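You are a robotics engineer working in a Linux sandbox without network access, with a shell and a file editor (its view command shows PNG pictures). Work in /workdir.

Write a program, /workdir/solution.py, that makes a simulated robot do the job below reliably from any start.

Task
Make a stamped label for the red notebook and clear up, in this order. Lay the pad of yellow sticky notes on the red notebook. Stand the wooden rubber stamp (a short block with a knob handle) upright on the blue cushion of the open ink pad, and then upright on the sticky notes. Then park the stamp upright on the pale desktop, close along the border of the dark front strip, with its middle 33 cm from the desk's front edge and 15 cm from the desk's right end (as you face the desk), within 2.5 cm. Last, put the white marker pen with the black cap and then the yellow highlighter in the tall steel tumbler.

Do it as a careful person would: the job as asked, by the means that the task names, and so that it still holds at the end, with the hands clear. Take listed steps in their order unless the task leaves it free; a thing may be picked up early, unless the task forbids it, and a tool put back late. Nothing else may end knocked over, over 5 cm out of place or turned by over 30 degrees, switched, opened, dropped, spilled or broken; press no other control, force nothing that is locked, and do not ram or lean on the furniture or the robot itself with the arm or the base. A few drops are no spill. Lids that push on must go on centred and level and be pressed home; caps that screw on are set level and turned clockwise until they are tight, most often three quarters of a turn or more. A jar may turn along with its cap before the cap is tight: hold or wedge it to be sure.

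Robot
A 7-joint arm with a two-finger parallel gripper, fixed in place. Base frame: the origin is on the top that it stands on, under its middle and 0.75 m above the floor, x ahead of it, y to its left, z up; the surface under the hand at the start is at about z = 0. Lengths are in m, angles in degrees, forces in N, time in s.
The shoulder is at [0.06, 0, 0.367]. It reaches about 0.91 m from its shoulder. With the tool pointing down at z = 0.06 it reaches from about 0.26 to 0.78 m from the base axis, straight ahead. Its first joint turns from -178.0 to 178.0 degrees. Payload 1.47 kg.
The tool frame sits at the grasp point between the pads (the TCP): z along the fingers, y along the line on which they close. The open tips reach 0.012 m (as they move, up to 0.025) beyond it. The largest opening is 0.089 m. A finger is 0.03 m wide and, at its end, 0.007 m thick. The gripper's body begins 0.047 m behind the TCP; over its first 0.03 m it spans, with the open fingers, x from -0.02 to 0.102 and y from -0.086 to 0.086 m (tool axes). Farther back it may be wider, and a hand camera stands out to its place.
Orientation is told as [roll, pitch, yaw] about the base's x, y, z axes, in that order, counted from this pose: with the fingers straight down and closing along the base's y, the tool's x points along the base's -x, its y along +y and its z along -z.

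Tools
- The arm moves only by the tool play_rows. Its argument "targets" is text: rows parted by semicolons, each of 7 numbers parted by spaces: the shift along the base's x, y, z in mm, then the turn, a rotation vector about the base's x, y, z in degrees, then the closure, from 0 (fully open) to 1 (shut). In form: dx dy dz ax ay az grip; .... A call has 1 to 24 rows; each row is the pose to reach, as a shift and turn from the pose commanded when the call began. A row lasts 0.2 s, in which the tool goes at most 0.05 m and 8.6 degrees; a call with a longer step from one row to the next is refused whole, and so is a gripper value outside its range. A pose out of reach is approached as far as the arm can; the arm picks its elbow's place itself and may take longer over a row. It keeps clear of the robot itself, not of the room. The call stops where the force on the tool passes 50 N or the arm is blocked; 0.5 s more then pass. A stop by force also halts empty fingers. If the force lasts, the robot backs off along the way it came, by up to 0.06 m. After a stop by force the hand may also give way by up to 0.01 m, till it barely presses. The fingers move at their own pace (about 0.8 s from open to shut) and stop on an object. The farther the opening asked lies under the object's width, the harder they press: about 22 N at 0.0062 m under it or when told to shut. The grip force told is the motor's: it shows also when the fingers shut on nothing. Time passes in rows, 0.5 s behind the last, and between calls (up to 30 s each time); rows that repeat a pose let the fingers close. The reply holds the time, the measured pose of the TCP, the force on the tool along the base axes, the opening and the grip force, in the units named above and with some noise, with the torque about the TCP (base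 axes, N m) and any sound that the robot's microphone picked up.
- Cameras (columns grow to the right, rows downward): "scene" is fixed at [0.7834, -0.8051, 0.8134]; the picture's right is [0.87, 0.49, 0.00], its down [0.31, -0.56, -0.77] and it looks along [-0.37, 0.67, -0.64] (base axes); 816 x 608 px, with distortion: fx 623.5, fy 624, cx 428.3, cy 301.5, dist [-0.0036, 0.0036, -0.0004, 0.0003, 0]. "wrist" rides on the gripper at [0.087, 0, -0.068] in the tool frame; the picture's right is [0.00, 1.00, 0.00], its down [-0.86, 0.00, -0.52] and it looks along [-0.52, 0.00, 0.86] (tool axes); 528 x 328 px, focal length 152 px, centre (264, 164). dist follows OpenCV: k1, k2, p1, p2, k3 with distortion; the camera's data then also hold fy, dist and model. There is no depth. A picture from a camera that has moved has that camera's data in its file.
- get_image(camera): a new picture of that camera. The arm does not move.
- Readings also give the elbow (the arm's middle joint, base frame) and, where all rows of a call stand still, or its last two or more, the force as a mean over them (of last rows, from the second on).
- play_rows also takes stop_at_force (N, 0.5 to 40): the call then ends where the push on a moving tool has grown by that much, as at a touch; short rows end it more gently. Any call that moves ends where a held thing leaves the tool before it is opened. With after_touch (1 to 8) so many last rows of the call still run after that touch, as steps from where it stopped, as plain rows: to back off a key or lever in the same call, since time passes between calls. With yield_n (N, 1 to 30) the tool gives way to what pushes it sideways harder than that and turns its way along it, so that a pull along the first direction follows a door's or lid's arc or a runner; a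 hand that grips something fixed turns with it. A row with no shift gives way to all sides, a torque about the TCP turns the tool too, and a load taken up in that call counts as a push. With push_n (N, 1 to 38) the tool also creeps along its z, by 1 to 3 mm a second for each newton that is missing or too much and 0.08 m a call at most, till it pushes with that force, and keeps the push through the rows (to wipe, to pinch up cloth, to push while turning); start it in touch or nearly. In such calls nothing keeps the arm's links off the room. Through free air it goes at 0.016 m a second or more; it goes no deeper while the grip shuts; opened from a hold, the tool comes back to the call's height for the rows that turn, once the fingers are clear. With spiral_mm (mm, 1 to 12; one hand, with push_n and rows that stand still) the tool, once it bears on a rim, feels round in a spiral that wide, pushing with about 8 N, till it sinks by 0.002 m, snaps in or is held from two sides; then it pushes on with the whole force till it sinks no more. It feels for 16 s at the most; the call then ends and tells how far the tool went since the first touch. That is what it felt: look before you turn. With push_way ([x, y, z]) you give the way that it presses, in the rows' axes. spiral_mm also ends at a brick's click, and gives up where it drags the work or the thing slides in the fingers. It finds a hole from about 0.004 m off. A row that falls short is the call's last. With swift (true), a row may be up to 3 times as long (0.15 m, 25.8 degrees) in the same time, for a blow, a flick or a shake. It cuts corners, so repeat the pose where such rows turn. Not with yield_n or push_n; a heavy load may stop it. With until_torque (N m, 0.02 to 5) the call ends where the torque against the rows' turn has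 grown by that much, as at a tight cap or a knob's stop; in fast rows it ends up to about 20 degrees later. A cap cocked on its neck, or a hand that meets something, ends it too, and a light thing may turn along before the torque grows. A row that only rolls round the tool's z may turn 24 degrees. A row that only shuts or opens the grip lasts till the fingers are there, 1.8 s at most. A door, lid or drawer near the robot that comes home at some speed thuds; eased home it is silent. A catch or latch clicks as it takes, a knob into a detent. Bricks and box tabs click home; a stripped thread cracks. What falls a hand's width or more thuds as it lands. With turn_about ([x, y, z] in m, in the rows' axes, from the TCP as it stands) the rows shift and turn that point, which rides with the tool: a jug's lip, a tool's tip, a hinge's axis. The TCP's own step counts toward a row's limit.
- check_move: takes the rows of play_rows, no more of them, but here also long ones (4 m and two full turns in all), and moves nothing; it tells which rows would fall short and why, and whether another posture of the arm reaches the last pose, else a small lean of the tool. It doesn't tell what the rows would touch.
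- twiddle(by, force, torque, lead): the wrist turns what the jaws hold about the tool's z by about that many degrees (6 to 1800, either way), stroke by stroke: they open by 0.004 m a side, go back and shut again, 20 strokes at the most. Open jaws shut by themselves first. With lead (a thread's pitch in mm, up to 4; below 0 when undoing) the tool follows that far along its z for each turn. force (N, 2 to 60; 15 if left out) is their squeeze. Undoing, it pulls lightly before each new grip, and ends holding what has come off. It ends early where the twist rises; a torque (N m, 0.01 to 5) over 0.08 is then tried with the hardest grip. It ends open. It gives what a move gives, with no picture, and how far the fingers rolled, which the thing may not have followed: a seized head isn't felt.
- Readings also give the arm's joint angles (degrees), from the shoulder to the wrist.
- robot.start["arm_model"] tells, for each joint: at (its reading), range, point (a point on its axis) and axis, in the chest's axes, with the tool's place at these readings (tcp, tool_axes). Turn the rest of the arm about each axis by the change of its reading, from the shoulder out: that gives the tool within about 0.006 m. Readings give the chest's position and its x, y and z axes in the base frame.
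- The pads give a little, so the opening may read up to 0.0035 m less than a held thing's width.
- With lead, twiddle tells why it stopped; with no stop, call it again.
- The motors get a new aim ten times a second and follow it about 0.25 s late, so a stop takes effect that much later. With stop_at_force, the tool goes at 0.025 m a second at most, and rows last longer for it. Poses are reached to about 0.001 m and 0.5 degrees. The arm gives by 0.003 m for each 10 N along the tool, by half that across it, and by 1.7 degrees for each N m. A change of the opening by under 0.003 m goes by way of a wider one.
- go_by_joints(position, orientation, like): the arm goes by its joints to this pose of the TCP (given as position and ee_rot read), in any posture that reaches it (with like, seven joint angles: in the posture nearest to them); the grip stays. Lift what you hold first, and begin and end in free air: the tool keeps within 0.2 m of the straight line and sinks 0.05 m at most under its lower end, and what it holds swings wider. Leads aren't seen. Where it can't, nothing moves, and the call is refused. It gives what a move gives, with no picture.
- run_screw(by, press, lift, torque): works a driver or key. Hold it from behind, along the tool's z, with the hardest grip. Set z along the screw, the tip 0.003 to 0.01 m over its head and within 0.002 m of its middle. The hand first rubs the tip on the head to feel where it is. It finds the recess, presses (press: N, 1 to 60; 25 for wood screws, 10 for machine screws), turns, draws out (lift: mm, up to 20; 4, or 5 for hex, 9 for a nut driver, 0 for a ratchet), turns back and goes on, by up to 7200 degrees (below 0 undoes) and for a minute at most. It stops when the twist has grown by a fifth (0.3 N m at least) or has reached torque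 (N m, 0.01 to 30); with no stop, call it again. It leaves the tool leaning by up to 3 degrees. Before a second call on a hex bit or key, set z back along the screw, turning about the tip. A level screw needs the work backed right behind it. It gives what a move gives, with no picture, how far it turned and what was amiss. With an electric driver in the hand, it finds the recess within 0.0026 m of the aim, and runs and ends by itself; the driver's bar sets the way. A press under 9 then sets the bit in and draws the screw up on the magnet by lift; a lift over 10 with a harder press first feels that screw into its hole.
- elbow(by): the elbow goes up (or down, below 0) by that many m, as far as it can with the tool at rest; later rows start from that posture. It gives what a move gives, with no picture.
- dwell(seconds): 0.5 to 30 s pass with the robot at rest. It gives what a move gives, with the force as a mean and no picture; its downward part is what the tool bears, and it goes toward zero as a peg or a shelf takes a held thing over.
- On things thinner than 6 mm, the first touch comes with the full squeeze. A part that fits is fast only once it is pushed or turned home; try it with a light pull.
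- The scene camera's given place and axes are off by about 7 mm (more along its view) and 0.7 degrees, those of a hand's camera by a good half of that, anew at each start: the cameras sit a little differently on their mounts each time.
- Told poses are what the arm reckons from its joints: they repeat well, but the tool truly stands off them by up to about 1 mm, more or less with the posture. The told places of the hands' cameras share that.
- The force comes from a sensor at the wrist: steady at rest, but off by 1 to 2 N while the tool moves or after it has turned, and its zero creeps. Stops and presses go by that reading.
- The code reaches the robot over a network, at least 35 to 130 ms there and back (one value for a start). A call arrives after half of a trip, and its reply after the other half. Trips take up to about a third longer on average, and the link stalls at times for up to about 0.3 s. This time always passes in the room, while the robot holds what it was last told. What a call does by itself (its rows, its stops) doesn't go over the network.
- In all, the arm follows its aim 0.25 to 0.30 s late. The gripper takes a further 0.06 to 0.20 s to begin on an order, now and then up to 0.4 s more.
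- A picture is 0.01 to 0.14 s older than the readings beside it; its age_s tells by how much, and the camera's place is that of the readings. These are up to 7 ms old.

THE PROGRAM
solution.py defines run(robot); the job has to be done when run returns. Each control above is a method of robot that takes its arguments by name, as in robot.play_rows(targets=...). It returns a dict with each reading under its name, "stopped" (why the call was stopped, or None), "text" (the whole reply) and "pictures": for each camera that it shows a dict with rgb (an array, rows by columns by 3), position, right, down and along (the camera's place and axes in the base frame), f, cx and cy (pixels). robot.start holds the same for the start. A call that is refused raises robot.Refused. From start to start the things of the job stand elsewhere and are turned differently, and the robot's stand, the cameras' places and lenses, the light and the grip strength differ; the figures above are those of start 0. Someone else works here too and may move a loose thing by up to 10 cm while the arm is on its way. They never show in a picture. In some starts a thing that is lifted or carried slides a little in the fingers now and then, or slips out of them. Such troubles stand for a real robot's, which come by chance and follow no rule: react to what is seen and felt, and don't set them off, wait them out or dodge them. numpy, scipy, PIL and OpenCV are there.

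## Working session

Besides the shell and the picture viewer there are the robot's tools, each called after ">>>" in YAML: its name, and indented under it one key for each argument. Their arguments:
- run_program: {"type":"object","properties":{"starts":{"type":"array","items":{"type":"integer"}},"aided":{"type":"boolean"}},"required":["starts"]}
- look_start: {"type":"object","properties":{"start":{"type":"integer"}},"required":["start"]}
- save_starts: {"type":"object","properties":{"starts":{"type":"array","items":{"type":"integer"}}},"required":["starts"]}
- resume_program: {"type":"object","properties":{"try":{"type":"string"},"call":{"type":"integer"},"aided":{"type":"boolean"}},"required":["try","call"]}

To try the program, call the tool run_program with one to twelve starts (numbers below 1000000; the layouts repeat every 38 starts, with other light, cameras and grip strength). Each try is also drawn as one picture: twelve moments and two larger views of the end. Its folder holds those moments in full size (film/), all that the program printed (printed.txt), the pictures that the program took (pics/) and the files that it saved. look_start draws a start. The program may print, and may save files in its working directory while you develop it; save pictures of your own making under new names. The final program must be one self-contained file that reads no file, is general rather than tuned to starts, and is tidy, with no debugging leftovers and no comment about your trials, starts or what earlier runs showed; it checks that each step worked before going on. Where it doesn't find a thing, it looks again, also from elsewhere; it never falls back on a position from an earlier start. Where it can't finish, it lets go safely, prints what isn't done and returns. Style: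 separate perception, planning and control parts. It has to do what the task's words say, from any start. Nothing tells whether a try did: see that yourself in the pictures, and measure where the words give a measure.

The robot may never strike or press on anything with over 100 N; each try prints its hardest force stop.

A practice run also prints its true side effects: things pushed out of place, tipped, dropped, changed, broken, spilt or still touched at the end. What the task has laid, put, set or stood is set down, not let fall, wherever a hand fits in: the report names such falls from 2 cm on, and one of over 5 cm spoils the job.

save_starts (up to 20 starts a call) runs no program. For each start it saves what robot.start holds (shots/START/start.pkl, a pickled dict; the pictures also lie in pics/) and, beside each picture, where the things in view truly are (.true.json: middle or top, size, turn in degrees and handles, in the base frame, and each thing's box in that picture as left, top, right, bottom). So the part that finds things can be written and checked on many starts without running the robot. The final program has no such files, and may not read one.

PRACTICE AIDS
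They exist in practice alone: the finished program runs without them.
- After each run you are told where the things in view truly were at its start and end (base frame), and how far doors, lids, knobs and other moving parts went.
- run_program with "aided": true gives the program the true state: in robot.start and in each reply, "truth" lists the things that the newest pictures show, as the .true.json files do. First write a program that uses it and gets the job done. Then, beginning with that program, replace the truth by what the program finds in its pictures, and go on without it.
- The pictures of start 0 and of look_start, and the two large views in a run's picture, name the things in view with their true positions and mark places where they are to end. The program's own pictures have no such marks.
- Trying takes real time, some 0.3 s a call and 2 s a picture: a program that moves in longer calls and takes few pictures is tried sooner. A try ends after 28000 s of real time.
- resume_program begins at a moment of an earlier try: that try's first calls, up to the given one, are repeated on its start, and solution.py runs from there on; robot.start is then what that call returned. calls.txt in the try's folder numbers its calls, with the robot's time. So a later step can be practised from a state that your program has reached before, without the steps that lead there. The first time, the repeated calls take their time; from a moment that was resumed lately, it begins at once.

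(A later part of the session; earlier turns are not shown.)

```bash
cd /workdir && cat src/c_transfer.py src/d_control.py
```

```text
OPEN_WIDTH = {NOTES: FULL_OPENING, STAMP: 0.062, MARKER: 0.036, HIGHLIGHTER: 0.036}
HELD_WIDTH = {NOTES: 0.076, STAMP: 0.030, MARKER: 0.018, HIGHLIGHTER: 0.017}
GROUND_GAP = 0.0013


def pinch(spot, azimuth, tilt, flip, width, depth):
    """Tool pose whose fingers, tilted along a low thing, reach a depth below a spot on it."""
    corner = np.clip(tilt / deg(25), -1, 1) * FINGER_HALF_WIDTH
    ahead = fingertip(width) * np.sin(tilt) - corner * np.cos(tilt)
    drop = fingertip(width) * np.cos(tilt) + FINGER_HALF_WIDTH * abs(np.sin(tilt))
    return tool_pose(spot - ahead * heading(azimuth) + (drop - depth) * Z, azimuth, tilt, flip)


def notes_grips(place):
    for quarter, tilt, back in itertools.product(range(4), deg([-12, 0, 12, 24, 34, 42, 50, 56]), (0, 0.014, 0.026)):
        azimuth = yaw_of(place) + quarter * np.pi / 2
        spot = place[:3, 3] - back * heading(azimuth)
        yield pinch(spot, azimuth, tilt, 0, HELD_WIDTH[NOTES], -GROUND_GAP), 0.6 * abs(tilt) + 25 * back


def stamp_grips(place):
    knob = apply(place, KNOB_HEIGHT * Z[None])[0]
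    for azimuth, tilt, deep in itertools.product(deg(np.arange(0, 360, 15)), deg([0, 15, 30, 45, 58]), (0.006, 0.016)):
        yield tool_pose(knob, azimuth, tilt) @ pose(-deep * Z), 0.5 * tilt + 100 * (deep - 0.006)


def pen_grips(name, place):
    length, width, _ = SIZE[name]
    for end, inset, tilt, flip, lean in itertools.product(
            (1, -1), (0.017, 0.04), deg([-20, 0, 15, 30, 45, 55]), (0, np.pi), deg([0, -12, 12])):
        along = end * heading(yaw_of(place))
        spot = place[:3, 3] + (length / 2 - inset) * along
        depth = width / 2 - GROUND_GAP - (OPEN_WIDTH[name] / 2 + 0.003) * abs(np.sin(lean))
        tool = pinch(np.zeros(3), bearing(-along), tilt, flip, width, depth)
        yield shifted(turn(along, lean) @ tool, spot), 10 * abs(lean) + abs(tilt - deg(30)) + 0.2 * flip


def grips(name, place):
    """Tool poses that take hold of a thing, and what each of them costs."""
    found = pen_grips(name, place) if name in PENS else notes_grips(place) if name == NOTES else stamp_grips(place)
    tools, costs = zip(*found)
    return np.array(tools), np.array(costs)


@dataclass
class Spot:
    """Goal for a thing that is set down on another one (base) or on the desk (no base)."""
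    base: str
    offset: np.ndarray
    tolerance: float
    period: float = np.pi
    alignment: float = 0.05

    def frame(self, places):
        return places[self.base] @ self.offset if self.base else self.offset

    @property
    def support(self):
        return self.base

    def poses(self, places, load):
        turns = deg(np.arange(0, 360, 10))
        poses = np.array([self.frame(places) @ turn(Z, angle) for angle in turns])
        return poses, self.alignment * (wrap(turns, self.period) / deg(20)) ** 2

    def approaches(self, place):
        return [0.05 * Z, 0.025 * Z]

    def holds(self, places, name):
        frame, place = self.frame(places), places[name]
        return np.linalg.norm((place - frame)[:2, 3]) < self.tolerance and place[2, 2] > np.cos(deg(12))


@dataclass
class Inside:
    """Goal for a pen: in the tumbler as deep as the fingers can follow, its ends off to one side."""
    side: float
    lower_offset: float
    upper_offset: float

    base, support = TUMBLER, None
    RIM_GAP = 0.006

    def poses(self, places, load):
        hand, way, length = np.linalg.inv(load.in_hand), heading(self.side), SIZE[load.name][0]
        stand = (pose(places[TUMBLER][:3, 3] + self.lower_offset * way + TUMBLER_FLOOR * Z)
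                 @ turn(np.cross(Z, way), (self.upper_offset - self.lower_offset) / length) @ pose(length / 2 * Z))
        upright = turn(Y, -np.copysign(np.pi / 2, hand[0, 3]))
        poses = np.array([stand @ turn(Z, angle) @ upright for angle in deg(np.arange(0, 360, 15))])
        spheres = carried(poses @ hand, hand_spheres(OPEN_WIDTH[load.name]))
        rises, wall = np.arange(0.03, 0.12, 0.003), thing_prisms(TUMBLER, places[TUMBLER])
        barred = np.array([least_gap(spheres + (0, 0, rise, 0), wall) < self.RIM_GAP for rise in rises])
        rise = np.where(barred, rises[:, None] + 0.003, rises[0]).max(0)
        return shifted(poses, rise[:, None] * Z), 20 * rise

    def approaches(self, place):
        rise = SIZE[TUMBLER][2] + SIZE[MARKER][0] / 2 - place[2, 3]
        return [(rise + gap) * Z - 0.6 * self.lower_offset * heading(self.side) for gap in (0.03, 0.015)]


class TransferPlanner(Planner):
    """Chooses how to take a thing so that it can be put where it belongs."""

    def _station(self, tool, joints, entries, entry_load, exits, exit_load, prisms):
        entry = self.way_out(joints, entries, entry_load, prisms)
        leave = entry and self.way_out(joints, exits, exit_load, prisms)
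        return leave and Station(tool, joints, shifted(tool, entry[0]), entry[1], shifted(tool, leave[0]), leave[1])

    def retreats(self, tool):
        back = -tool[:3, 2]
        return [0.07 * back, 0.07 * unit(back + Z), 0.06 * Z, 0.04 * back]

    def lifts(self, tool):
        away = heading(self.arm.outward(tool[:3, 3]))
        back = unit(-tool[:3, 2] * (1, 1, 0))
        return [0.045 * Z, 0.025 * Z] + [0.02 * Z + reach * way for reach in (0.05, 0.1) for way in (back, away)]

    def pick(self, name, tool, joints):
        """The station for taking a thing with the tool at a pose, or None."""
        held = Load(HELD_WIDTH[name], name, np.linalg.inv(tool) @ self.world.places()[name])
        return self._station(tool, joints, self.retreats(tool), Load(OPEN_WIDTH[name]),
                             self.lifts(tool), held, self.obstacles(name))

    def _rate_goal(self, load, goal):
        poses, costs = goal.poses(self.world.places(), load)
        tools = poses @ np.linalg.inv(load.in_hand)
        joints, effort = self.rate(tools, Load(OPEN_WIDTH[load.name], load.name, load.in_hand),
                                   self.obstacles(load.name, goal.support))
        return tools, joints, costs + effort

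    def _put(self, load, goal, tool, joints):
        return self._station(tool, joints, goal.approaches(tool @ load.in_hand), load, self.retreats(tool),
                             Load(OPEN_WIDTH[load.name]), self.obstacles(load.name, goal.support))

    def put(self, load, goal, now):
        """The best station for putting a held thing at its goal, or None."""
        tools, joints, costs = self._rate_goal(load, goal)
        costs = costs + self._effort(now, joints)
        for k in np.argsort(costs)[:min(8, np.isfinite(costs).sum())]:
            station = self._put(load, goal, tools[k], joints[k])
            if station:
                return station
        return None

    def _effort(self, start, ends):
        return 0.3 * np.nan_to_num(np.linalg.norm((ends - start) * self.JOINT_WEIGHTS, axis=-1))

    def transfer(self, name, goal):
        """Stations for taking a thing and for putting it at its goal, with their cost; or None."""
        place = self.world.places()[name]
        tools, costs = grips(name, place)
        joints, effort = self.rate(tools, Load(OPEN_WIDTH[name]), self.obstacles(name))
        costs, options = costs + effort, []
        for k in np.argsort(costs)[:min(40, np.isfinite(costs).sum())]:
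            load = Load(HELD_WIDTH[name], name, np.linalg.inv(tools[k]) @ place)
            ends, end_joints, end_costs = self._rate_goal(load, goal)
            totals = costs[k] + end_costs + self._effort(joints[k], end_joints)
            options += [(totals[j], k, load, ends[j], end_joints[j])
                        for j in np.argsort(totals)[:3] if np.isfinite(totals[j])]
        picks = {}
        for total, k, load, end, end_joints in sorted(options, key=lambda option: option[0])[:40]:
            if k not in picks:
                picks[k] = self.pick(name, tools[k], joints[k])
            put = picks[k] and self._put(load, goal, end, end_joints)
            if put:
                return picks[k], put, total
        return None

    def lookouts(self, place, load, height):
        """Postures, best first, in which the wrist camera looks down at a place from a height."""
        out, tools, costs = self.arm.outward(place), [], []
        for swing, tilt, back, rise in itertools.product(
                deg([0, -45, 45, -90, 90, 180]), deg([25, 0, 45]), (0, 0.07, 0.14), (0, 0.06, 0.14)):
            tool = tool_pose((0, 0, 0), out + swing, tilt)
            eye = place + (height + rise) * Z - back * heading(out if self._is_far(place) else out + np.pi)
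            tools.append(shifted(tool, eye - tool[:3, :3] @ WRIST_CAMERA))
            costs.append(0.3 * abs(swing) + abs(tilt - deg(25)) + 6 * back + 8 * rise)
        joints, effort = self.rate(np.array(tools), load, self.obstacles())
        costs = np.array(costs) + effort
        free = [k for k in np.argsort(costs) if np.isfinite(costs[k])]
        return [joints[k] for k in free[:30] if (self.gaps(joints[k], load, self.obstacles()) >= self.TRAVEL_GAPS).all()]

    def _is_far(self, place):
        return np.linalg.norm((place - self.arm.shoulder)[:2]) > 0.4


# =============================================================================
# Control
# =============================================================================

class Controller:
    """Makes the robot's calls and keeps its latest readings."""

    TOOL_DOWN = np.diag([-1.0, 1.0, -1.0])
    MOST_ROWS = 24

    def __init__(self, robot, arm):
        self.robot, self.arm = robot, arm
        self.readings = robot.start
        self.aim = self.tool
        self.closure = 1 - min(self.opening / FULL_OPENING, 1)

    @property
    def tool(self):
        turned = Rotation.from_euler("xyz", self.readings["ee_rot"], degrees=True).as_matrix()
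        return pose(self.readings["position"], turned @ self.TOOL_DOWN)

    @property
    def joints(self):
        return deg(self.readings["joint angles"])

    @property
    def opening(self):
        return self.readings["finger_gap"]

    def _settle(self, reply, target):
        """Takes in a reply; tells whether the tool came to its target."""
        self.readings = reply
        distance, angle = pose_gap(self.tool, target)
        arrived = not reply["stopped"] and distance < 0.004 and angle < deg(2)
        self.aim = target if arrived else self.tool
        return arrived

    def _play(self, targets, **options):
        for first in range(0, len(targets), self.MOST_ROWS):
            batch, rows = targets[first:first + self.MOST_ROWS], []
            for target in batch:
                shift = 1000 * (target[:3, 3] - self.aim[:3, 3])
                spin = Rotation.from_matrix(target[:3, :3] @ self.aim[:3, :3].T).as_rotvec(degrees=True)
                rows.append(" ".join(f"{value:.3f}" for value in (*shift, *spin, self.closure)))
            if not self._settle(self.robot.play_rows(targets="; ".join(rows), **options), batch[-1]):
                return False
        return True

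    def _line(self, start, target, step):
        distance, angle = pose_gap(start, target)
        spin = Rotation.from_matrix(target[:3, :3] @ start[:3, :3].T).as_rotvec()
        return [pose(start[:3, 3] + part * (target[:3, 3] - start[:3, 3]),
                     Rotation.from_rotvec(part * spin).as_matrix() @ start[:3, :3])
                for part in np.linspace(0, 1, int(max(distance / step, angle / deg(6))) + 2)[1:]]

    def slide(self, target, step=0.02, touch=None):
        """Moves the tool in a straight line; tells whether it arrived.

        With touch, the move ends where the push on the tool has grown by that force.
        """
        return self._play(self._line(self.aim, target, step), **({"stop_at_force": touch} if touch else {}))

    def _swing(self, joints):
        target = self.arm.tool(joints)
        angles = Rotation.from_matrix(target[:3, :3] @ self.TOOL_DOWN).as_euler("xyz", degrees=True)
        return self._settle(self.robot.go_by_joints(
            position=target[:3, 3].tolist(), orientation=angles.tolist(), like=np.degrees(joints).tolist()), target)

    def _trace(self, start, end):
        stops = [self.aim, *self.arm.tool(np.linspace(start, end, 4)[1:])]
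        return self._play([target for a, b in zip(stops, stops[1:]) for target in self._line(a, b, 0.02)])

    def follow(self, goal):
        """Moves all joints evenly to a posture; tells whether the tool arrived.

        The robot refuses joint moves close to things. There, rows trace the same way.
        """
        count = int(np.abs(goal - self.joints).max() / deg(12)) + 2
        path, done = np.linspace(self.joints, goal, count + 1), 0
        while done < count:
            for end in sorted({count, count - 1, (done + count) // 2, done + 1} - {done}, reverse=True):
                try:
                    arrived = self._swing(path[end])
                    break
                except self.robot.Refused:
                    continue
            else:
                arrived = self._trace(path[done], path[end])
            if not arrived:
                return False
            done = end
        return True

    def set_opening(self, opening):
        closure = float(np.clip(1 - opening / FULL_OPENING, 0, 1))
        if abs(closure - self.closure) > 0.01:
            self.closure = closure
            self._play([self.aim])

    def picture(self, camera):
        return self.robot.get_image(camera=camera)["pictures"][camera]
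```

```bash
cd /workdir && cat src/e_job.py dev/spy.py dev/stub.py dev/lib.py
```

```text
# =============================================================================
# The job
# =============================================================================

class Job:
    """Carries out the steps, looking before and after each of them."""

    TRIES = 5
    TOUCH = 3.0

    def __init__(self, robot):
        self.arm = Arm(robot.start)
        self.control = Controller(robot, self.arm)
        self.world = World(robot, self.arm)
        self.planner = TransferPlanner(self.arm, self.world)

    # Moving

    @property
    def load(self):
        return Load(self.control.opening, self.world.held, self.world.in_hand)

    def check_hold(self):
        name = self.world.held
        if name and self.control.opening < 0.5 * HELD_WIDTH[name]:
            self.world.lose(self.control.tool)
            raise Trouble(f"the {name} slipped out of the fingers")

    def expect(self, arrived):
        self.check_hold()
        if not arrived:
            raise Trouble(f"a move ended early: {self.control.readings['stopped']}")

    def travel(self, *postures):
        """Goes to the first of some postures to which there is a free way."""
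        for joints in postures[:4]:
            route = self.planner.route(self.control.joints, joints, self.load, self.planner.obstacles())
            if route:
                for posture in route:
                    self.expect(self.control.follow(posture))
                return
        raise Trouble("there is no free way")

    # Looking

    def look(self, camera="wrist", seek=()):
        picture = self.control.picture(camera)
        return self.world.observe(camera, picture, self.control.joints, self.control.opening, seek)

    def look_down_at(self, name, height=0.2):
        place = self.world.places()[name][:3, 3] + SIZE[name][2] * Z
        self.travel(*self.planner.lookouts(place, self.load, height))
        return name in self.look(seek=[name])

    def survey(self):
        self.control.set_opening(FULL_OPENING)
        middle = self.arm.outward(np.mean([place[:3, 3] for place in self.world.places().values()], 0))
        for swing, reach, height, tilt, roll in ((20, 0.42, 0.30, 15, -50), (-30, 0.42, 0.30, 15, 0), (0, 0.68, 0.24, 25, 0)):
            azimuth = middle + deg(swing)
            tool = tool_pose(self.arm.shoulder * X + reach * heading(azimuth) + height * Z, azimuth, deg(tilt), deg(roll))
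            self.travel(self.planner.rate(tool[None], self.load, self.planner.obstacles())[0][0])
            self.look(seek=SIZE)
            if swing < 0:
                self.look("scene", seek=SIZE)

    def find(self, name):
        if not self.look_down_at(name):
            self.look("scene", seek=[name])
            if not self.look_down_at(name, 0.3):
                raise Trouble(f"the {name} isn't to be seen")

    def has_moved(self, name, before, distance, angle):
        shift, spin = pose_gap(before, self.world.places()[name])
        return shift > distance or (spin > angle and name != TUMBLER)

    # Handling

    def take(self, name, goal):
        for _ in range(self.TRIES):
            planned = self.world.places()[name]
            plan = self.planner.transfer(name, goal)
            if not plan:
                raise Trouble(f"there is no way to take the {name}")
            pick = plan[0]
            self.control.set_opening(OPEN_WIDTH[name])
            self.travel(pick.entry_joints)
            self.look(seek=[name])
            if self.has_moved(name, planned, 0.012, deg(10)):
                continue
            seen = self.world.places()[name]
            correction = seen @ np.linalg.inv(planned)
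            self.expect(self.control.slide(correction @ pick.entry))
            arrived = self.control.slide(correction @ pick.tool, touch=2 * self.TOUCH)
            self.look(seek=[name])
            if not arrived or self.has_moved(name, seen, 0.005, deg(8)):
                self.control.slide(correction @ pick.entry)
                continue
            self.control.set_opening(0)
            if abs(self.control.opening - HELD_WIDTH[name]) > 0.006:
                self.control.set_opening(OPEN_WIDTH[name])
                self.control.slide(correction @ pick.entry)
                continue
            self.world.take(name, self.control.tool)
            self.expect(self.control.slide(correction @ pick.exit))
            self.look()
            return
        raise Trouble(f"the {name} couldn't be taken")

    def bring(self, goal):
        """Carries the held thing to just above its goal; returns the station there."""
        for _ in range(self.TRIES):
            station = self.planner.put(self.load, goal, self.control.joints)
            if not station:
                raise Trouble(f"there is no way to put down the {self.world.held}")
            distance, angle = pose_gap(self.control.tool, station.entry)
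            if distance < 0.015 and angle < deg(8):
                self.expect(self.control.slide(station.entry))
                return station
            self.travel(station.entry_joints)
            self.look(seek=[goal.base])
            self.look("scene")
        raise Trouble(f"the {self.world.held} couldn't be lined up")

    def let_go(self, station):
        self.control.set_opening(OPEN_WIDTH[self.world.held])
        self.world.release(self.control.tool)
        self.expect(self.control.slide(shifted(self.control.aim, (station.exit - station.tool)[:3, 3])))

    def set_down(self, name, goal):
        self.take(name, goal)
        station = self.bring(goal)
        self.expect(self.control.slide(shifted(station.tool, 0.012 * Z)))
        self.control.slide(shifted(station.tool, -0.01 * Z), step=0.0015, touch=self.TOUCH)
        self.check_hold()
        self.let_go(station)
        self.look(seek=[name])
        if not goal.holds(self.world.places(), name):
            raise Trouble(f"the {name} isn't where it should be")

    def stow(self, name, goal):
        self.find(TUMBLER)
        self.find(name)
        self.take(name, goal)
        station = self.bring(goal)
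        arrived = self.control.slide(station.tool, step=0.004, touch=self.TOUCH)
        self.check_hold()
        if not arrived: print("   insertion stopped")
        self.let_go(station)
        self.world.stow(name)

    def recover(self):
        if not self.world.held:
            self.look("scene", seek=SIZE)

    def attempt(self, action, name, goal):
        for _ in range(self.TRIES):
            try:
                return action(name, goal)
            except Trouble as trouble:
                print("Trouble:", trouble)
                if self.world.held:
                    raise
                self.recover()
        raise Trouble("too many tries")

    def run(self):
        self.survey()
        on = {name: pose(SIZE[name][2] * Z) for name in (NOTEBOOK, CUSHION, NOTES)}
        side = self.arm.outward(self.world.places()[TUMBLER][:3, 3])
        for action, name, goal in (
                (self.set_down, NOTES, Spot(NOTEBOOK, on[NOTEBOOK], 0.03, np.pi / 2)),
                (self.set_down, STAMP, Spot(CUSHION, on[CUSHION], 0.015, np.pi, 1.0)),
                (self.set_down, STAMP, Spot(NOTES, on[NOTES], 0.015, np.pi / 2)),
                (self.set_down, STAMP, Spot(None, self.world.desk.parking(), 0.012, np.pi, 4.0)),
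                (self.stow, MARKER, Inside(side, -0.007, 0.015)),
                (self.stow, HIGHLIGHTER, Inside(side + np.pi, 0.014, 0.012))):
            trace(name)
            self.control.robot.watch = name
            self.attempt(action, name, goal)
        self.find(TUMBLER)
        self.look("scene")


import builtins
_trace=open('trace.txt','w')
def trace(*a): builtins.print(*a,file=_trace,flush=True)
def print(*a): trace(*a); builtins.print(*a)
class Spy:
    """Development only: logs the calls."""
    def __init__(s, robot):
        s._r = robot; s.start = robot.start; s.Refused = robot.Refused; s.log = []; s.truth = {}; s.watch=None; s.last=robot.start
        s._truth(robot.start); s.log.append(('start', {}, robot.start)); s.n=0
    def _truth(s, r):
        for t in r.get('truth') or []:
            n=t['name']+(' body' if t['name']=='ink pad' and 'centre' in t else ''); o=s.truth.get(n)
            if o and n in SIZE and n!=s.watch:
                a,b=np.array(o.get('centre') or o['top']),np.array(t.get('centre') or t['top'])
                if np.abs(a-b).max()>.004: print('   MOVED',n,a,o['yaw'],'->',b,t['yaw'])
            s.truth[n] = t
    def __getattr__(s, name):
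        f = getattr(s._r, name)
        def call(**kw):
            try: r = f(**kw); s.n+=1
            except s.Refused as e:
                trace('   REFUSED', name, str(e)[:40], np.round(kw.get('position',0),3).tolist()); raise
            s._truth(r); s.log.append((name, kw, r))
            if 'position' in r:
                s.last=r
                std={'stopped','text','time_s','position','ee_rot','force','wrist_torque','finger_gap','grasp_force','joint angles','elbow','chest position','chest axes','truth','pictures',"joints allow a turn about the tool's z of"}
                x = {k:v for k,v in r.items() if k not in std and k!='mean force' and not k.startswith('stopped')}
                dq = ' dq%.0f'%np.abs(np.array(kw['like'])-r['joint angles']).max() if 'like' in kw else ''
                w=''
                if s.watch in s.truth and r.get('truth'):
                    t=s.truth[s.watch]; R=Rotation.from_euler('xyz',r['ee_rot'],degrees=True).as_matrix()@np.diag([-1.,1,-1])
                    w=' | %s y%.0f t%s in %s'%(t['centre'],t['yaw'],t['tilt'],np.round(1000*R.T@(np.array(t['centre'])-r['position'])).astype(int).tolist())
                trace('   #%d %s t%.1f p%s F%s g%.1f/%.0f q%s%s %s %s%s' % (s.n,name[:4], r['time_s'], np.round(np.array(r['position'])*1000).astype(int).tolist(), r['force'], r['finger_gap']*1000, r['grasp_force'], np.round(r['joint angles']).astype(int).tolist(), dq, (r['stopped'] or '')[:60], x or '', w))
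            return r
        return call
    def dump(s):
        import pickle
        pickle.dump(s.log, open('log.pkl', 'wb'))

class Desk0:
    def __init__(s,yaw): s.f=turn(Z,yaw)
    def clutter(s): return [Prism(s.f@pose((0,.67,0)),(2,.5),0,0,.05)]
    def inset(s,p): return (p@s.f[:3,:3])[...,1]+.4
    def parking(s): return s.f@pose((s.x,-.07,0))
class World:
    def __init__(s,spy,arm):
        s.spy=spy; s.arm=arm; s.desk=Desk0(deg(spy.truth[STAMP]['yaw'])); s.gone=set(); w=spy.truth.get('desk right wing'); s.desk.x=.7+(np.array(w['top'])@s.desk.f[:3,0]) if w else .77; s.held=None; s.in_hand=None; s.p={}; s.pull()
    def pull(s):
        for n,t in s.spy.truth.items():
            if n in SIZE:
                c=np.array(t.get('centre') or t['top'])
                z=c[2] if n in PENS else (0 if n==CUSHION else t['foot_top_z'][0])
                s.p[n]=level_pose(c[0],c[1],z,deg(t['yaw']))
    def places(s): return {n:p for n,p in s.p.items() if n!=s.held and n not in s.gone}
    def observe(s,camera,picture,joints,opening,seek):
        s.pull(); return {t['name'] for t in s.spy.log[-1][2].get('truth') or []}
    def take(s,name,tool): s.held=name; s.in_hand=np.linalg.inv(tool)@s.p[name]
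    def release(s,tool): s.p[s.held]=tool@s.in_hand; s.held=s.in_hand=None
    def lose(s,tool): s.held=s.in_hand=None
    def stow(s,name): s.gone.add(name)
def run(robot):
    robot=Spy(robot)
    try: Job(robot).run()
    except Trouble as t: print('GAVE UP',t)
    finally: robot.dump()
import pickle, json, time, sys, os
_g = globals()
for _f in ('a_head','b_percept','b_desk','b_world','c_plan','c_transfer','d_control','e_job'):
    _p=f'/workdir/src/{_f}.py'
    if os.path.exists(_p): exec(compile(open(_p).read(), _p, 'exec'), _g)
np.set_printoptions(precision=3, suppress=True, linewidth=200)
def start(s): return pickle.load(open(f'/workdir/shots/{s}/start.pkl','rb'))
def truth(s):
    T={}
    for c in ('scene','wrist'):
        for t in json.load(open(f'/workdir/shots/{s}/pics/000_{c}.true.json'))['things']: T.setdefault(t['name'],t)
    return T
def true_places(T):
    o={}
    for n,t in T.items():
        if n in SIZE:
            c=np.array(t.get('centre') or t['top'])
            z=c[2] if n in PENS else (0 if n==CUSHION else t['foot_top_z'][0])
            o[n]=level_pose(c[0],c[1],z,deg(t['yaw']))
    return o
class Desk0:
    def __init__(s,yaw): s.f=turn(Z,yaw)
    def clutter(s): return [Prism(s.f@pose((0,.67,0)),(2,.5),0,0,.05)]
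    def inset(s,p): return (p@s.f[:3,:3])[...,1]+.4
class World0:
    def __init__(s,T): s.p=true_places(T); s.desk=Desk0(deg(T[STAMP]['yaw']))
    def places(s): return s.p
```

```bash
cd /workdir && cat src/b_percept.py
```

```text
# =============================================================================
# Perception
# =============================================================================

RED, BLUE, YELLOW, WOOD, DARK, LIGHT, EDGE = range(7)
CUE_CHANNEL = np.array([0, 1, 2, 3, 4, 4, 4])
CUE_SIGN = np.array([1, 1, 1, 1, -1, 1, 1], np.float32)
CUE_FLOOR = np.array([0.3, 0.3, 0.3, 0.3, 0.1, 0.1, 0.1], np.float32)
CUE_FULL = np.array([0.45, 0.45, 0.45, 0.45, 0.22, 0.1, 0.15], np.float32)
USUAL_BIAS, HALO_SPREAD = np.array([0.5, 0, 0]), 0.8


def cue_maps(rgb):
    """Per pixel: how red, blue, yellow and wood-coloured it is, and how bright (desktop = 1)."""
    logs = np.log(cv2.GaussianBlur(rgb, (0, 0), 0.7) + 0.06)
    r, y = logs[..., 0] - logs[..., 1], logs[..., 1] - logs[..., 2]
    orange = r - 0.45 * y
    colours = [(r - 1.2 * np.maximum(y, 0) - 0.1) / 0.35, (-y - 0.5 * r - 0.18) / 0.35,
               np.min([(y - 0.07) / 0.24, (-orange - 0.05) / 0.12, (r + 0.35) / 0.15], 0),
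               np.min([(y - 0.07) / 0.16, (orange + 0.14) / 0.1, (0.27 - orange) / 0.1], 0)]
    return np.stack([*np.clip(colours, 0, 1), cv2.GaussianBlur(rgb.mean(-1), (0, 0), 0.5)])


def contrast(inner, outer, cues):
    """The step from inside to outside in the direction that a cue expects, and its strength (-1 to 1)."""
    step = np.where(cues == EDGE, np.maximum(outer - inner, 0.6 * (inner - outer)), CUE_SIGN[cues] * (inner - outer))
    return step, np.clip(step / (inner + outer + CUE_FLOOR[cues]) / CUE_FULL[cues], -1, 1)


class Solid:
    """A convex part of a thing, with the cue that tells it from what is around it."""

    def __init__(self, cue, corners):
        self.cue, self.corners = cue, np.asarray(corners, float)
        self.planes = np.unique(ConvexHull(self.corners).equations.round(6), axis=0)

    @np.errstate(divide="ignore", invalid="ignore")
    def entry(self, eye, points, grown):
        """Where sight lines enter it, as a part of the way to their points; inf if they don't."""
        rates = (points - eye) @ self.planes[:, :3].T
        parts = (grown - self.planes[:, 3] - self.planes[:, :3] @ eye) / rates
        enter, leave = np.where(rates < 0, parts, 0).max(1), np.where(rates > 0, parts, np.inf).min(1)
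        return np.where(enter < leave, enter, np.inf)

    def silhouette(self, eye):
        """Starts and ends of the edges that bound it as seen from an eye, clockwise."""
        rays = self.corners - eye
        along = unit(unit(rays).mean(0))
        right = unit(np.cross(along, (0.36, 0.48, 0.8)))
        flat = rays @ np.stack([right, np.cross(along, right)], 1) / (rays @ along)[:, None]
        order = cv2.convexHull(flat.astype(np.float32), returnPoints=False)[:, 0]
        return self.corners[order], self.corners[np.roll(order, -1)]


def slab(cue, xs, ys, zs):
    return Solid(cue, list(itertools.product(xs, ys, zs)))


def turned(cue, profile, lying=False):
    """Solid of revolution from (height, radius) pairs, about z or, lying, about x."""
    corners = np.vstack([radius * heading(deg(np.arange(0, 360, 18))) + height * Z for height, radius in profile])
    return Solid(cue, np.roll(corners, 1, 1) if lying else corners)


PARTS = {
    NOTES: [slab(YELLOW, (-0.038, 0.038), (-0.038, 0.038), (0, 0.010)),
            slab(LIGHT, (-0.038, 0.038), (-0.038, 0.038), (0.0095, 0.010))],
    NOTEBOOK: [slab(RED, (-0.076, 0.076), (-0.106, 0.106), (0.011, 0.013))],
    CUSHION: [slab(BLUE, (-0.049, 0.049), (-0.030, 0.030), (0.013, 0.014)),
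              slab(DARK, (-0.054, 0.054), (-0.036, 0.107), (0, 0.012))],
    STAMP: [slab(WOOD, (-0.030, 0.030), (-0.014, 0.014), (0.004, BLOCK_HEIGHT)),
            turned(WOOD, [(BLOCK_HEIGHT, 0.007), (0.05, 0.007)]),
            turned(WOOD, [(0.046, 0.007), (0.056, 0.0125), (KNOB_HEIGHT, KNOB_RADIUS), (0.073, 0.013), (0.078, 0.009)])],
    MARKER: [turned(DARK, [(0.0195, 0.009), (0.0675, 0.0085)], True),
             turned(LIGHT, [(-0.06, 0.0085), (0.0195, 0.0085)], True),
             turned(DARK, [(-0.0675, 0.0075), (-0.06, 0.008)], True)],
    HIGHLIGHTER: [turned(YELLOW, [(-0.053, 0.0083), (0.055, 0.0085), (0.061, 0.005)], True),
                  turned(LIGHT, [(-0.061, 0.008), (-0.053, 0.0083)], True)],
    TUMBLER: [turned(EDGE, [(0, 0.032), (0.01, 0.0355), (0.16, 0.0365)])],
}
STAND_PLATE = slab(EDGE, (-0.135, 0.135), (-0.13, 0.225), (0.07, 0.10))


@dataclass
class Outline:
    """Points on a thing's outline in its own frame, with outward normals, tangents and cues."""
    points: np.ndarray
    normals: np.ndarray
    tangents: np.ndarray
    cues: np.ndarray

    def __getitem__(self, chosen):
        return Outline(self.points[chosen], self.normals[chosen], self.tangents[chosen], self.cues[chosen])


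def outline(name, place, eye, count=80):
    """About count points on the outlines of a thing's parts; short sides get more than their share."""
    eye = (eye - place[:3, 3]) @ place[:3, :3]
    edges = [part.silhouette(eye) for part in PARTS[name]]
    starts, ends = (np.vstack([edge[k] for edge in edges]) for k in (0, 1))
    owners = np.repeat(np.arange(len(edges)), [len(edge[0]) for edge in edges])
    spans = np.cross(unit(ends - eye), unit(starts - eye))
    lengths, normals = np.linalg.norm(spans, axis=1), unit(spans)
    shares = lengths / np.sqrt((normals @ normals.T > 0.8) @ lengths + 1e-9)
    along = np.interp((np.arange(count) + 0.5) / count, np.append(0, np.cumsum(shares)) / shares.sum(),
                      np.arange(len(shares) + 1))
    edge = along.astype(int)
    points = starts[edge] + (0.06 + 0.88 * (along - edge))[:, None] * (ends - starts)[edge]
    cues = np.array([part.cue for part in PARTS[name]])[owners[edge]]
    shown = np.ones(count, bool)
    for k, part in enumerate(PARTS[name] if len(edges) > 1 else ()):
        entry = part.entry(eye, points, -0.0004)
        shown &= (owners[edge] == k) | (entry > np.where((cues == part.cue) & (cues < DARK), 9, 1))
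    return Outline(points, normals[edge], unit(ends - starts)[edge], cues)[shown]


class View:
    """A picture with its camera's pose, the tool's pose and the robot's parts that may hide things."""

    def __init__(self, source, picture, pose_filter, tool, spheres):
        self.source, self.filter, self.tool = source, pose_filter, tool
        self.focal = np.array([picture["f"], picture.get("fy", picture["f"])], np.float32)
        self.centre = np.array([picture["cx"], picture["cy"]], np.float32)
        self.rgb = picture["rgb"].astype(np.float32)
        if picture.get("dist") is not None:
            matrix = np.array([[self.focal[0], 0, self.centre[0]], [0, self.focal[1], self.centre[1]], [0, 0, 1]])
            self.rgb = cv2.undistort(self.rgb, matrix, np.array(picture["dist"], float))
        axes = np.column_stack([picture["right"], picture["down"], picture["along"]])
        self.told = pose(picture["position"], Rotation.from_matrix(axes).as_matrix())
        self.spheres = spheres[np.linalg.norm(spheres[:, :3] - self.eye, axis=1) > spheres[:, 3] + 0.03]
        self.maps = None

    @property
    def camera(self):
        return self.told @ self.filter.poses[self.source]

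    @property
    def eye(self):
        return self.camera[:3, 3]

    def blur(self, place):
        """By how many pixels a place may show off, as the camera's pose isn't known exactly."""
        doubt = self.filter.spread(self.source)
        return np.hypot(0.7, 0.5 * self.focal[0] * (doubt[0] / np.linalg.norm(place[:3, 3] - self.eye) + doubt[3]))

    def pixels(self, points):
        """Where points in the camera's frame show."""
        depths = np.maximum(points[..., 2], 1e-4)
        return np.stack([points[..., k] / depths * self.focal[k] + self.centre[k] for k in (0, 1)], -1)

    def frames(self, pixels):
        return ((pixels > 2) & (pixels < np.array(self.rgb.shape[1::-1]) - 3)).all(-1)

    def project(self, points):
        return self.pixels((points - self.eye) @ self.camera[:3, :3])

    def sample(self, pixels, channels):
        """Values at pixels (m, n, 2), each of the n columns from its own channel."""
        height, width = self.maps.shape[1:]
        columns = np.clip(pixels[..., 0], 0, width - 1).astype(np.float32)
        rows = (np.clip(pixels[..., 1], 0, height - 1) + channels * height).astype(np.float32)
        return cv2.remap(self.maps.reshape(-1, width), columns, rows, cv2.INTER_LINEAR)

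    def shows(self, points, others=()):
        """Which points (n, 3) are in the picture and not behind the robot or other things."""
        shown = self.frames(self.project(points))
        rays, centres = points - self.eye, self.spheres[:, :3] - self.eye
        lengths = np.linalg.norm(rays, axis=1)[:, None]
        along = rays @ centres.T / lengths
        nearest = np.clip(along, 0, lengths + 0.003)
        misses = dot(centres, centres) - 2 * nearest * along + nearest ** 2
        shown &= (misses > (self.spheres[:, 3] + 0.002 + 1.5 * nearest / self.focal[0]) ** 2).all(1)
        shown &= STAND_PLATE.entry(self.eye, points, 0.003) > 1
        for name, place in others:
            inverse = np.linalg.inv(place)
            eye, local = apply(inverse, self.eye[None])[0], apply(inverse, points)
            for part in PARTS[name]:
                shown &= part.entry(eye, local, 0.002) > 1 - 0.008 / lengths[:, 0]
        return shown

    @cached_property
    def _desktop_logs(self):
        """Log colours of the picture; nan where the robot hides the desktop's plane."""
        height, width = self.rgb.shape[:2]
        pixels = np.dstack(np.meshgrid(np.arange(3, width, 6), np.arange(3, height, 6)))
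        rays = np.dstack([(pixels - self.centre) / self.focal, np.ones(pixels.shape[:2])]) @ self.camera[:3, :3].T
        points = self.eye + rays * self.eye[2] / np.maximum(-rays[..., 2:], 0.1)
        shown = ndimage.binary_erosion(self.shows(points.reshape(-1, 3)).reshape(pixels.shape[:2]))
        shown = cv2.resize(shown.astype(np.uint8), (width, height), interpolation=cv2.INTER_NEAREST)
        return np.where(shown[..., None], np.log(self.rgb + 6), np.float32(np.nan))

    def colours(self, points):
        """Log colours at points (m, n, 3) on the desktop; nan where they aren't seen."""
        pixels = np.clip(self.project(points), -9, 9999).astype(np.float32)
        return cv2.remap(self._desktop_logs, pixels[..., 0], pixels[..., 1], cv2.INTER_LINEAR, borderValue=(np.nan,) * 3)


def nudged(place, change, pivot):
    """A pose after a small shift and a turn about a pivot, both in the parent's axes."""
    spin = cv2.Rodrigues(np.asarray(change[3:], float))[0]
    return pose(pivot + change[:3] + spin @ (place[:3, 3] - pivot), spin @ place[:3, :3])


@dataclass
class Sighting:
    """A thing's outline matched to the edges in one picture.

    The edges may be biased in three ways: colours bleed outwards, and the picture is shifted in u and v.
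    """
    view: View
    points: np.ndarray
    directions: np.ndarray
    bias_slopes: np.ndarray
    edges: np.ndarray
    weights: np.ndarray
    share: float
    pixel_size: float

    @property
    def quality(self):
        return self.weights.mean()

    @property
    def worth(self):
        """1 for a whole thing seen from close by, less for part of it or from afar."""
        return self.share / max(1.0, 500 * self.pixel_size)

    def misses(self, place, bias=USUAL_BIAS):
        """How far the edges lie outside the outline of a pose, in pixels."""
        return self.edges - self.bias_slopes @ bias - dot(self.view.project(apply(place, self.points)), self.directions)

    def slopes(self, place, hinge):
        """Change of the outline's pixels per shift along a frame's axes and per turn about them."""
        points, camera = apply(place, self.points), self.view.camera
        local = (points - camera[:3, 3]) @ camera[:3, :3]
        across = self.directions * self.view.focal / local[:, 2:]
        pull = np.column_stack([across, -dot(across, local[:, :2]) / local[:, 2]]) @ camera[:3, :3].T
        return np.hstack([pull @ hinge[:3, :3], np.cross(points - hinge[:3, 3], pull) @ hinge[:3, :3]])


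@dataclass
class Match:
    """A thing's pose with the sightings that bear on it."""
    name: str
    place: np.ndarray
    sightings: list

    @property
    def worth(self):
        return sum(sighting.worth for sighting in self.sightings)

    @property
    def quality(self):
        return sum(sighting.worth * sighting.quality for sighting in self.sightings) / max(self.worth, 1e-9)

    @property
    def merit(self):
        """Above 0 if the pictures speak for the pose."""
        return (self.quality - 0.4) * self.worth


def match_edges(view, name, place, bias, reach, others):
    """Looks for an edge within reach (m) of each visible point of a thing's outline."""
    whole = outline(name, place, view.eye)
    line = whole[view.shows(apply(place, whole.points), others)]
    if len(line.points) < 12:
        return None
    pixels, ahead, beside = (view.project(apply(place, line.points + step))
                             for step in (0, 1e-4 * line.tangents, reach * line.normals))
    tangents = unit(ahead - pixels)
    directions = np.column_stack([tangents[:, 1], -tangents[:, 0]])
    bias_slopes = np.column_stack([line.cues < DARK, directions])
    widths = np.maximum(np.abs(dot(beside - pixels, directions)), 1.5)
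    pixels = pixels + (bias_slopes @ bias)[:, None] * directions
    span = np.ceil(min(1.5 * widths.max(), 25)) + 2
    offsets = np.arange(-span, span + 0.1, 0.5)
    profile = np.mean([view.sample(pixels + offsets[:, None, None] * directions + side * tangents, CUE_CHANNEL[line.cues])
                       for side in (-1, 0, 1)], 0)
    steps, strengths = contrast(profile[:-6], profile[6:], line.cues)
    peaks = (steps[1:-1] >= steps[:-2]) & (steps[1:-1] >= steps[2:])
    offsets = offsets[4:-4]
    merits = peaks * np.clip(strengths[1:-1], 0, 1) * np.exp(-0.5 * (offsets[:, None] / widths) ** 2)
    best, each = (merits * (1 + 0.2 * steps[1:-1] / (np.abs(steps).max(0) + 1e-6))).argmax(0), np.arange(len(pixels))
    before, peak, after = (steps[best + k, each] for k in range(3))
    found = offsets[best] + 0.25 * np.clip((after - before) / (2 * peak - before - after + 1e-6), -1, 1)
    return Sighting(view, line.points, directions, bias_slopes, dot(pixels, directions) + found, merits[best, each],
                    len(pixels) / len(whole.points), np.linalg.norm(place[:3, 3] - view.eye) / view.focal[0])


def fit(views, name, start, hinge, spread, others):
    """Draws a thing's pose to the edges near its outline; it may shift and turn in a hinge frame by a spread."""
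    bias_spreads = [np.append(HALO_SPREAD, [view.blur(start)] * 2) for view in views]
    stiffness = np.concatenate([spread, *bias_spreads]) ** -2.0
    change, place = np.zeros(len(stiffness)), start
    biases = change[6:].reshape(-1, 3)
    for reach, rounds in ((0.006, 3), (0.004, 2), (0.003, 2), (0.002, 0)):
        sightings = {k: match_edges(view, name, place, USUAL_BIAS + biases[k], reach, others) for k, view in enumerate(views)}
        sightings = {k: sighting for k, sighting in sightings.items() if sighting}
        if not sightings:
            break
        for _ in range(rounds):
            normal, pull = np.diag(stiffness), -stiffness * change
            for k, sighting in sightings.items():
                misses = sighting.misses(place, USUAL_BIAS + biases[k])
                slopes = np.hstack([sighting.slopes(place, hinge), np.kron(np.eye(len(views))[k], sighting.bias_slopes)])
                weights = 0.4 * sighting.weights / (max(1.0, 0.7 * reach / sighting.pixel_size) ** 2 + misses ** 2)
                normal, pull = normal + slopes.T * weights @ slopes, pull + slopes.T @ (weights * misses)
            change += np.linalg.solve(normal, pull)
            place = nudged(start, (change[:6].reshape(2, 3) @ hinge[:3, :3].T).ravel(), hinge[:3, 3])
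    return Match(name, place, list(sightings.values()))


def sweep(view, name, rests, shifts, count=3):
    """The poses, of some rests each moved by some shifts, whose outlines suit a picture best."""
    body = PARTS[name][0]
    middles = apply(np.array(rests), body.corners.mean(0)[None]).mean(0) + shifts
    around = np.vstack([np.zeros(3), 0.25 * SIZE[name][0] * heading(deg(np.arange(0, 360, 45)))])
    pixels = view.project(middles[:, None] + around)
    useful = view.frames(pixels) & (np.linalg.norm(middles - view.eye, axis=1) < 0.004 * view.focal[0])[:, None]
    if body.cue < DARK:
        useful &= view.sample(pixels, body.cue) > 0.5
    useful = useful.sum(1) > 1
    groups = np.unique(np.round(unit(middles[useful] - view.eye) / 0.5), axis=0, return_inverse=True)[1]
    found, inverse = [], np.linalg.inv(view.camera)
    for group in np.unique(groups):
        spots = shifts[useful][groups == group]
        moves = (spots @ inverse[:3, :3].T).astype(np.float32)[:, None]
        for rest in rests:
            line = outline(name, shifted(rest, spots.mean(0)), view.eye, 36)
            sides = [apply(inverse @ rest, line.points + side * line.normals).astype(np.float32) for side in (-0.005, 0.005)]
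            inner, outer = (view.sample(view.pixels(moves + side), CUE_CHANNEL[line.cues]) for side in sides)
            scores = contrast(inner, outer, line.cues)[1].mean(1)
            found.append((scores.max(), shifted(rest, spots[scores.argmax()])))
    chosen = []
    for score, place in sorted(found, key=lambda pair: -pair[0]):
        if score < 0.2 or len(chosen) == count:
            break
        if all(shift > 0.015 or angle > deg(25) for shift, angle in (pose_gap(place, other) for other in chosen)):
            chosen.append(place)
    return chosen
```

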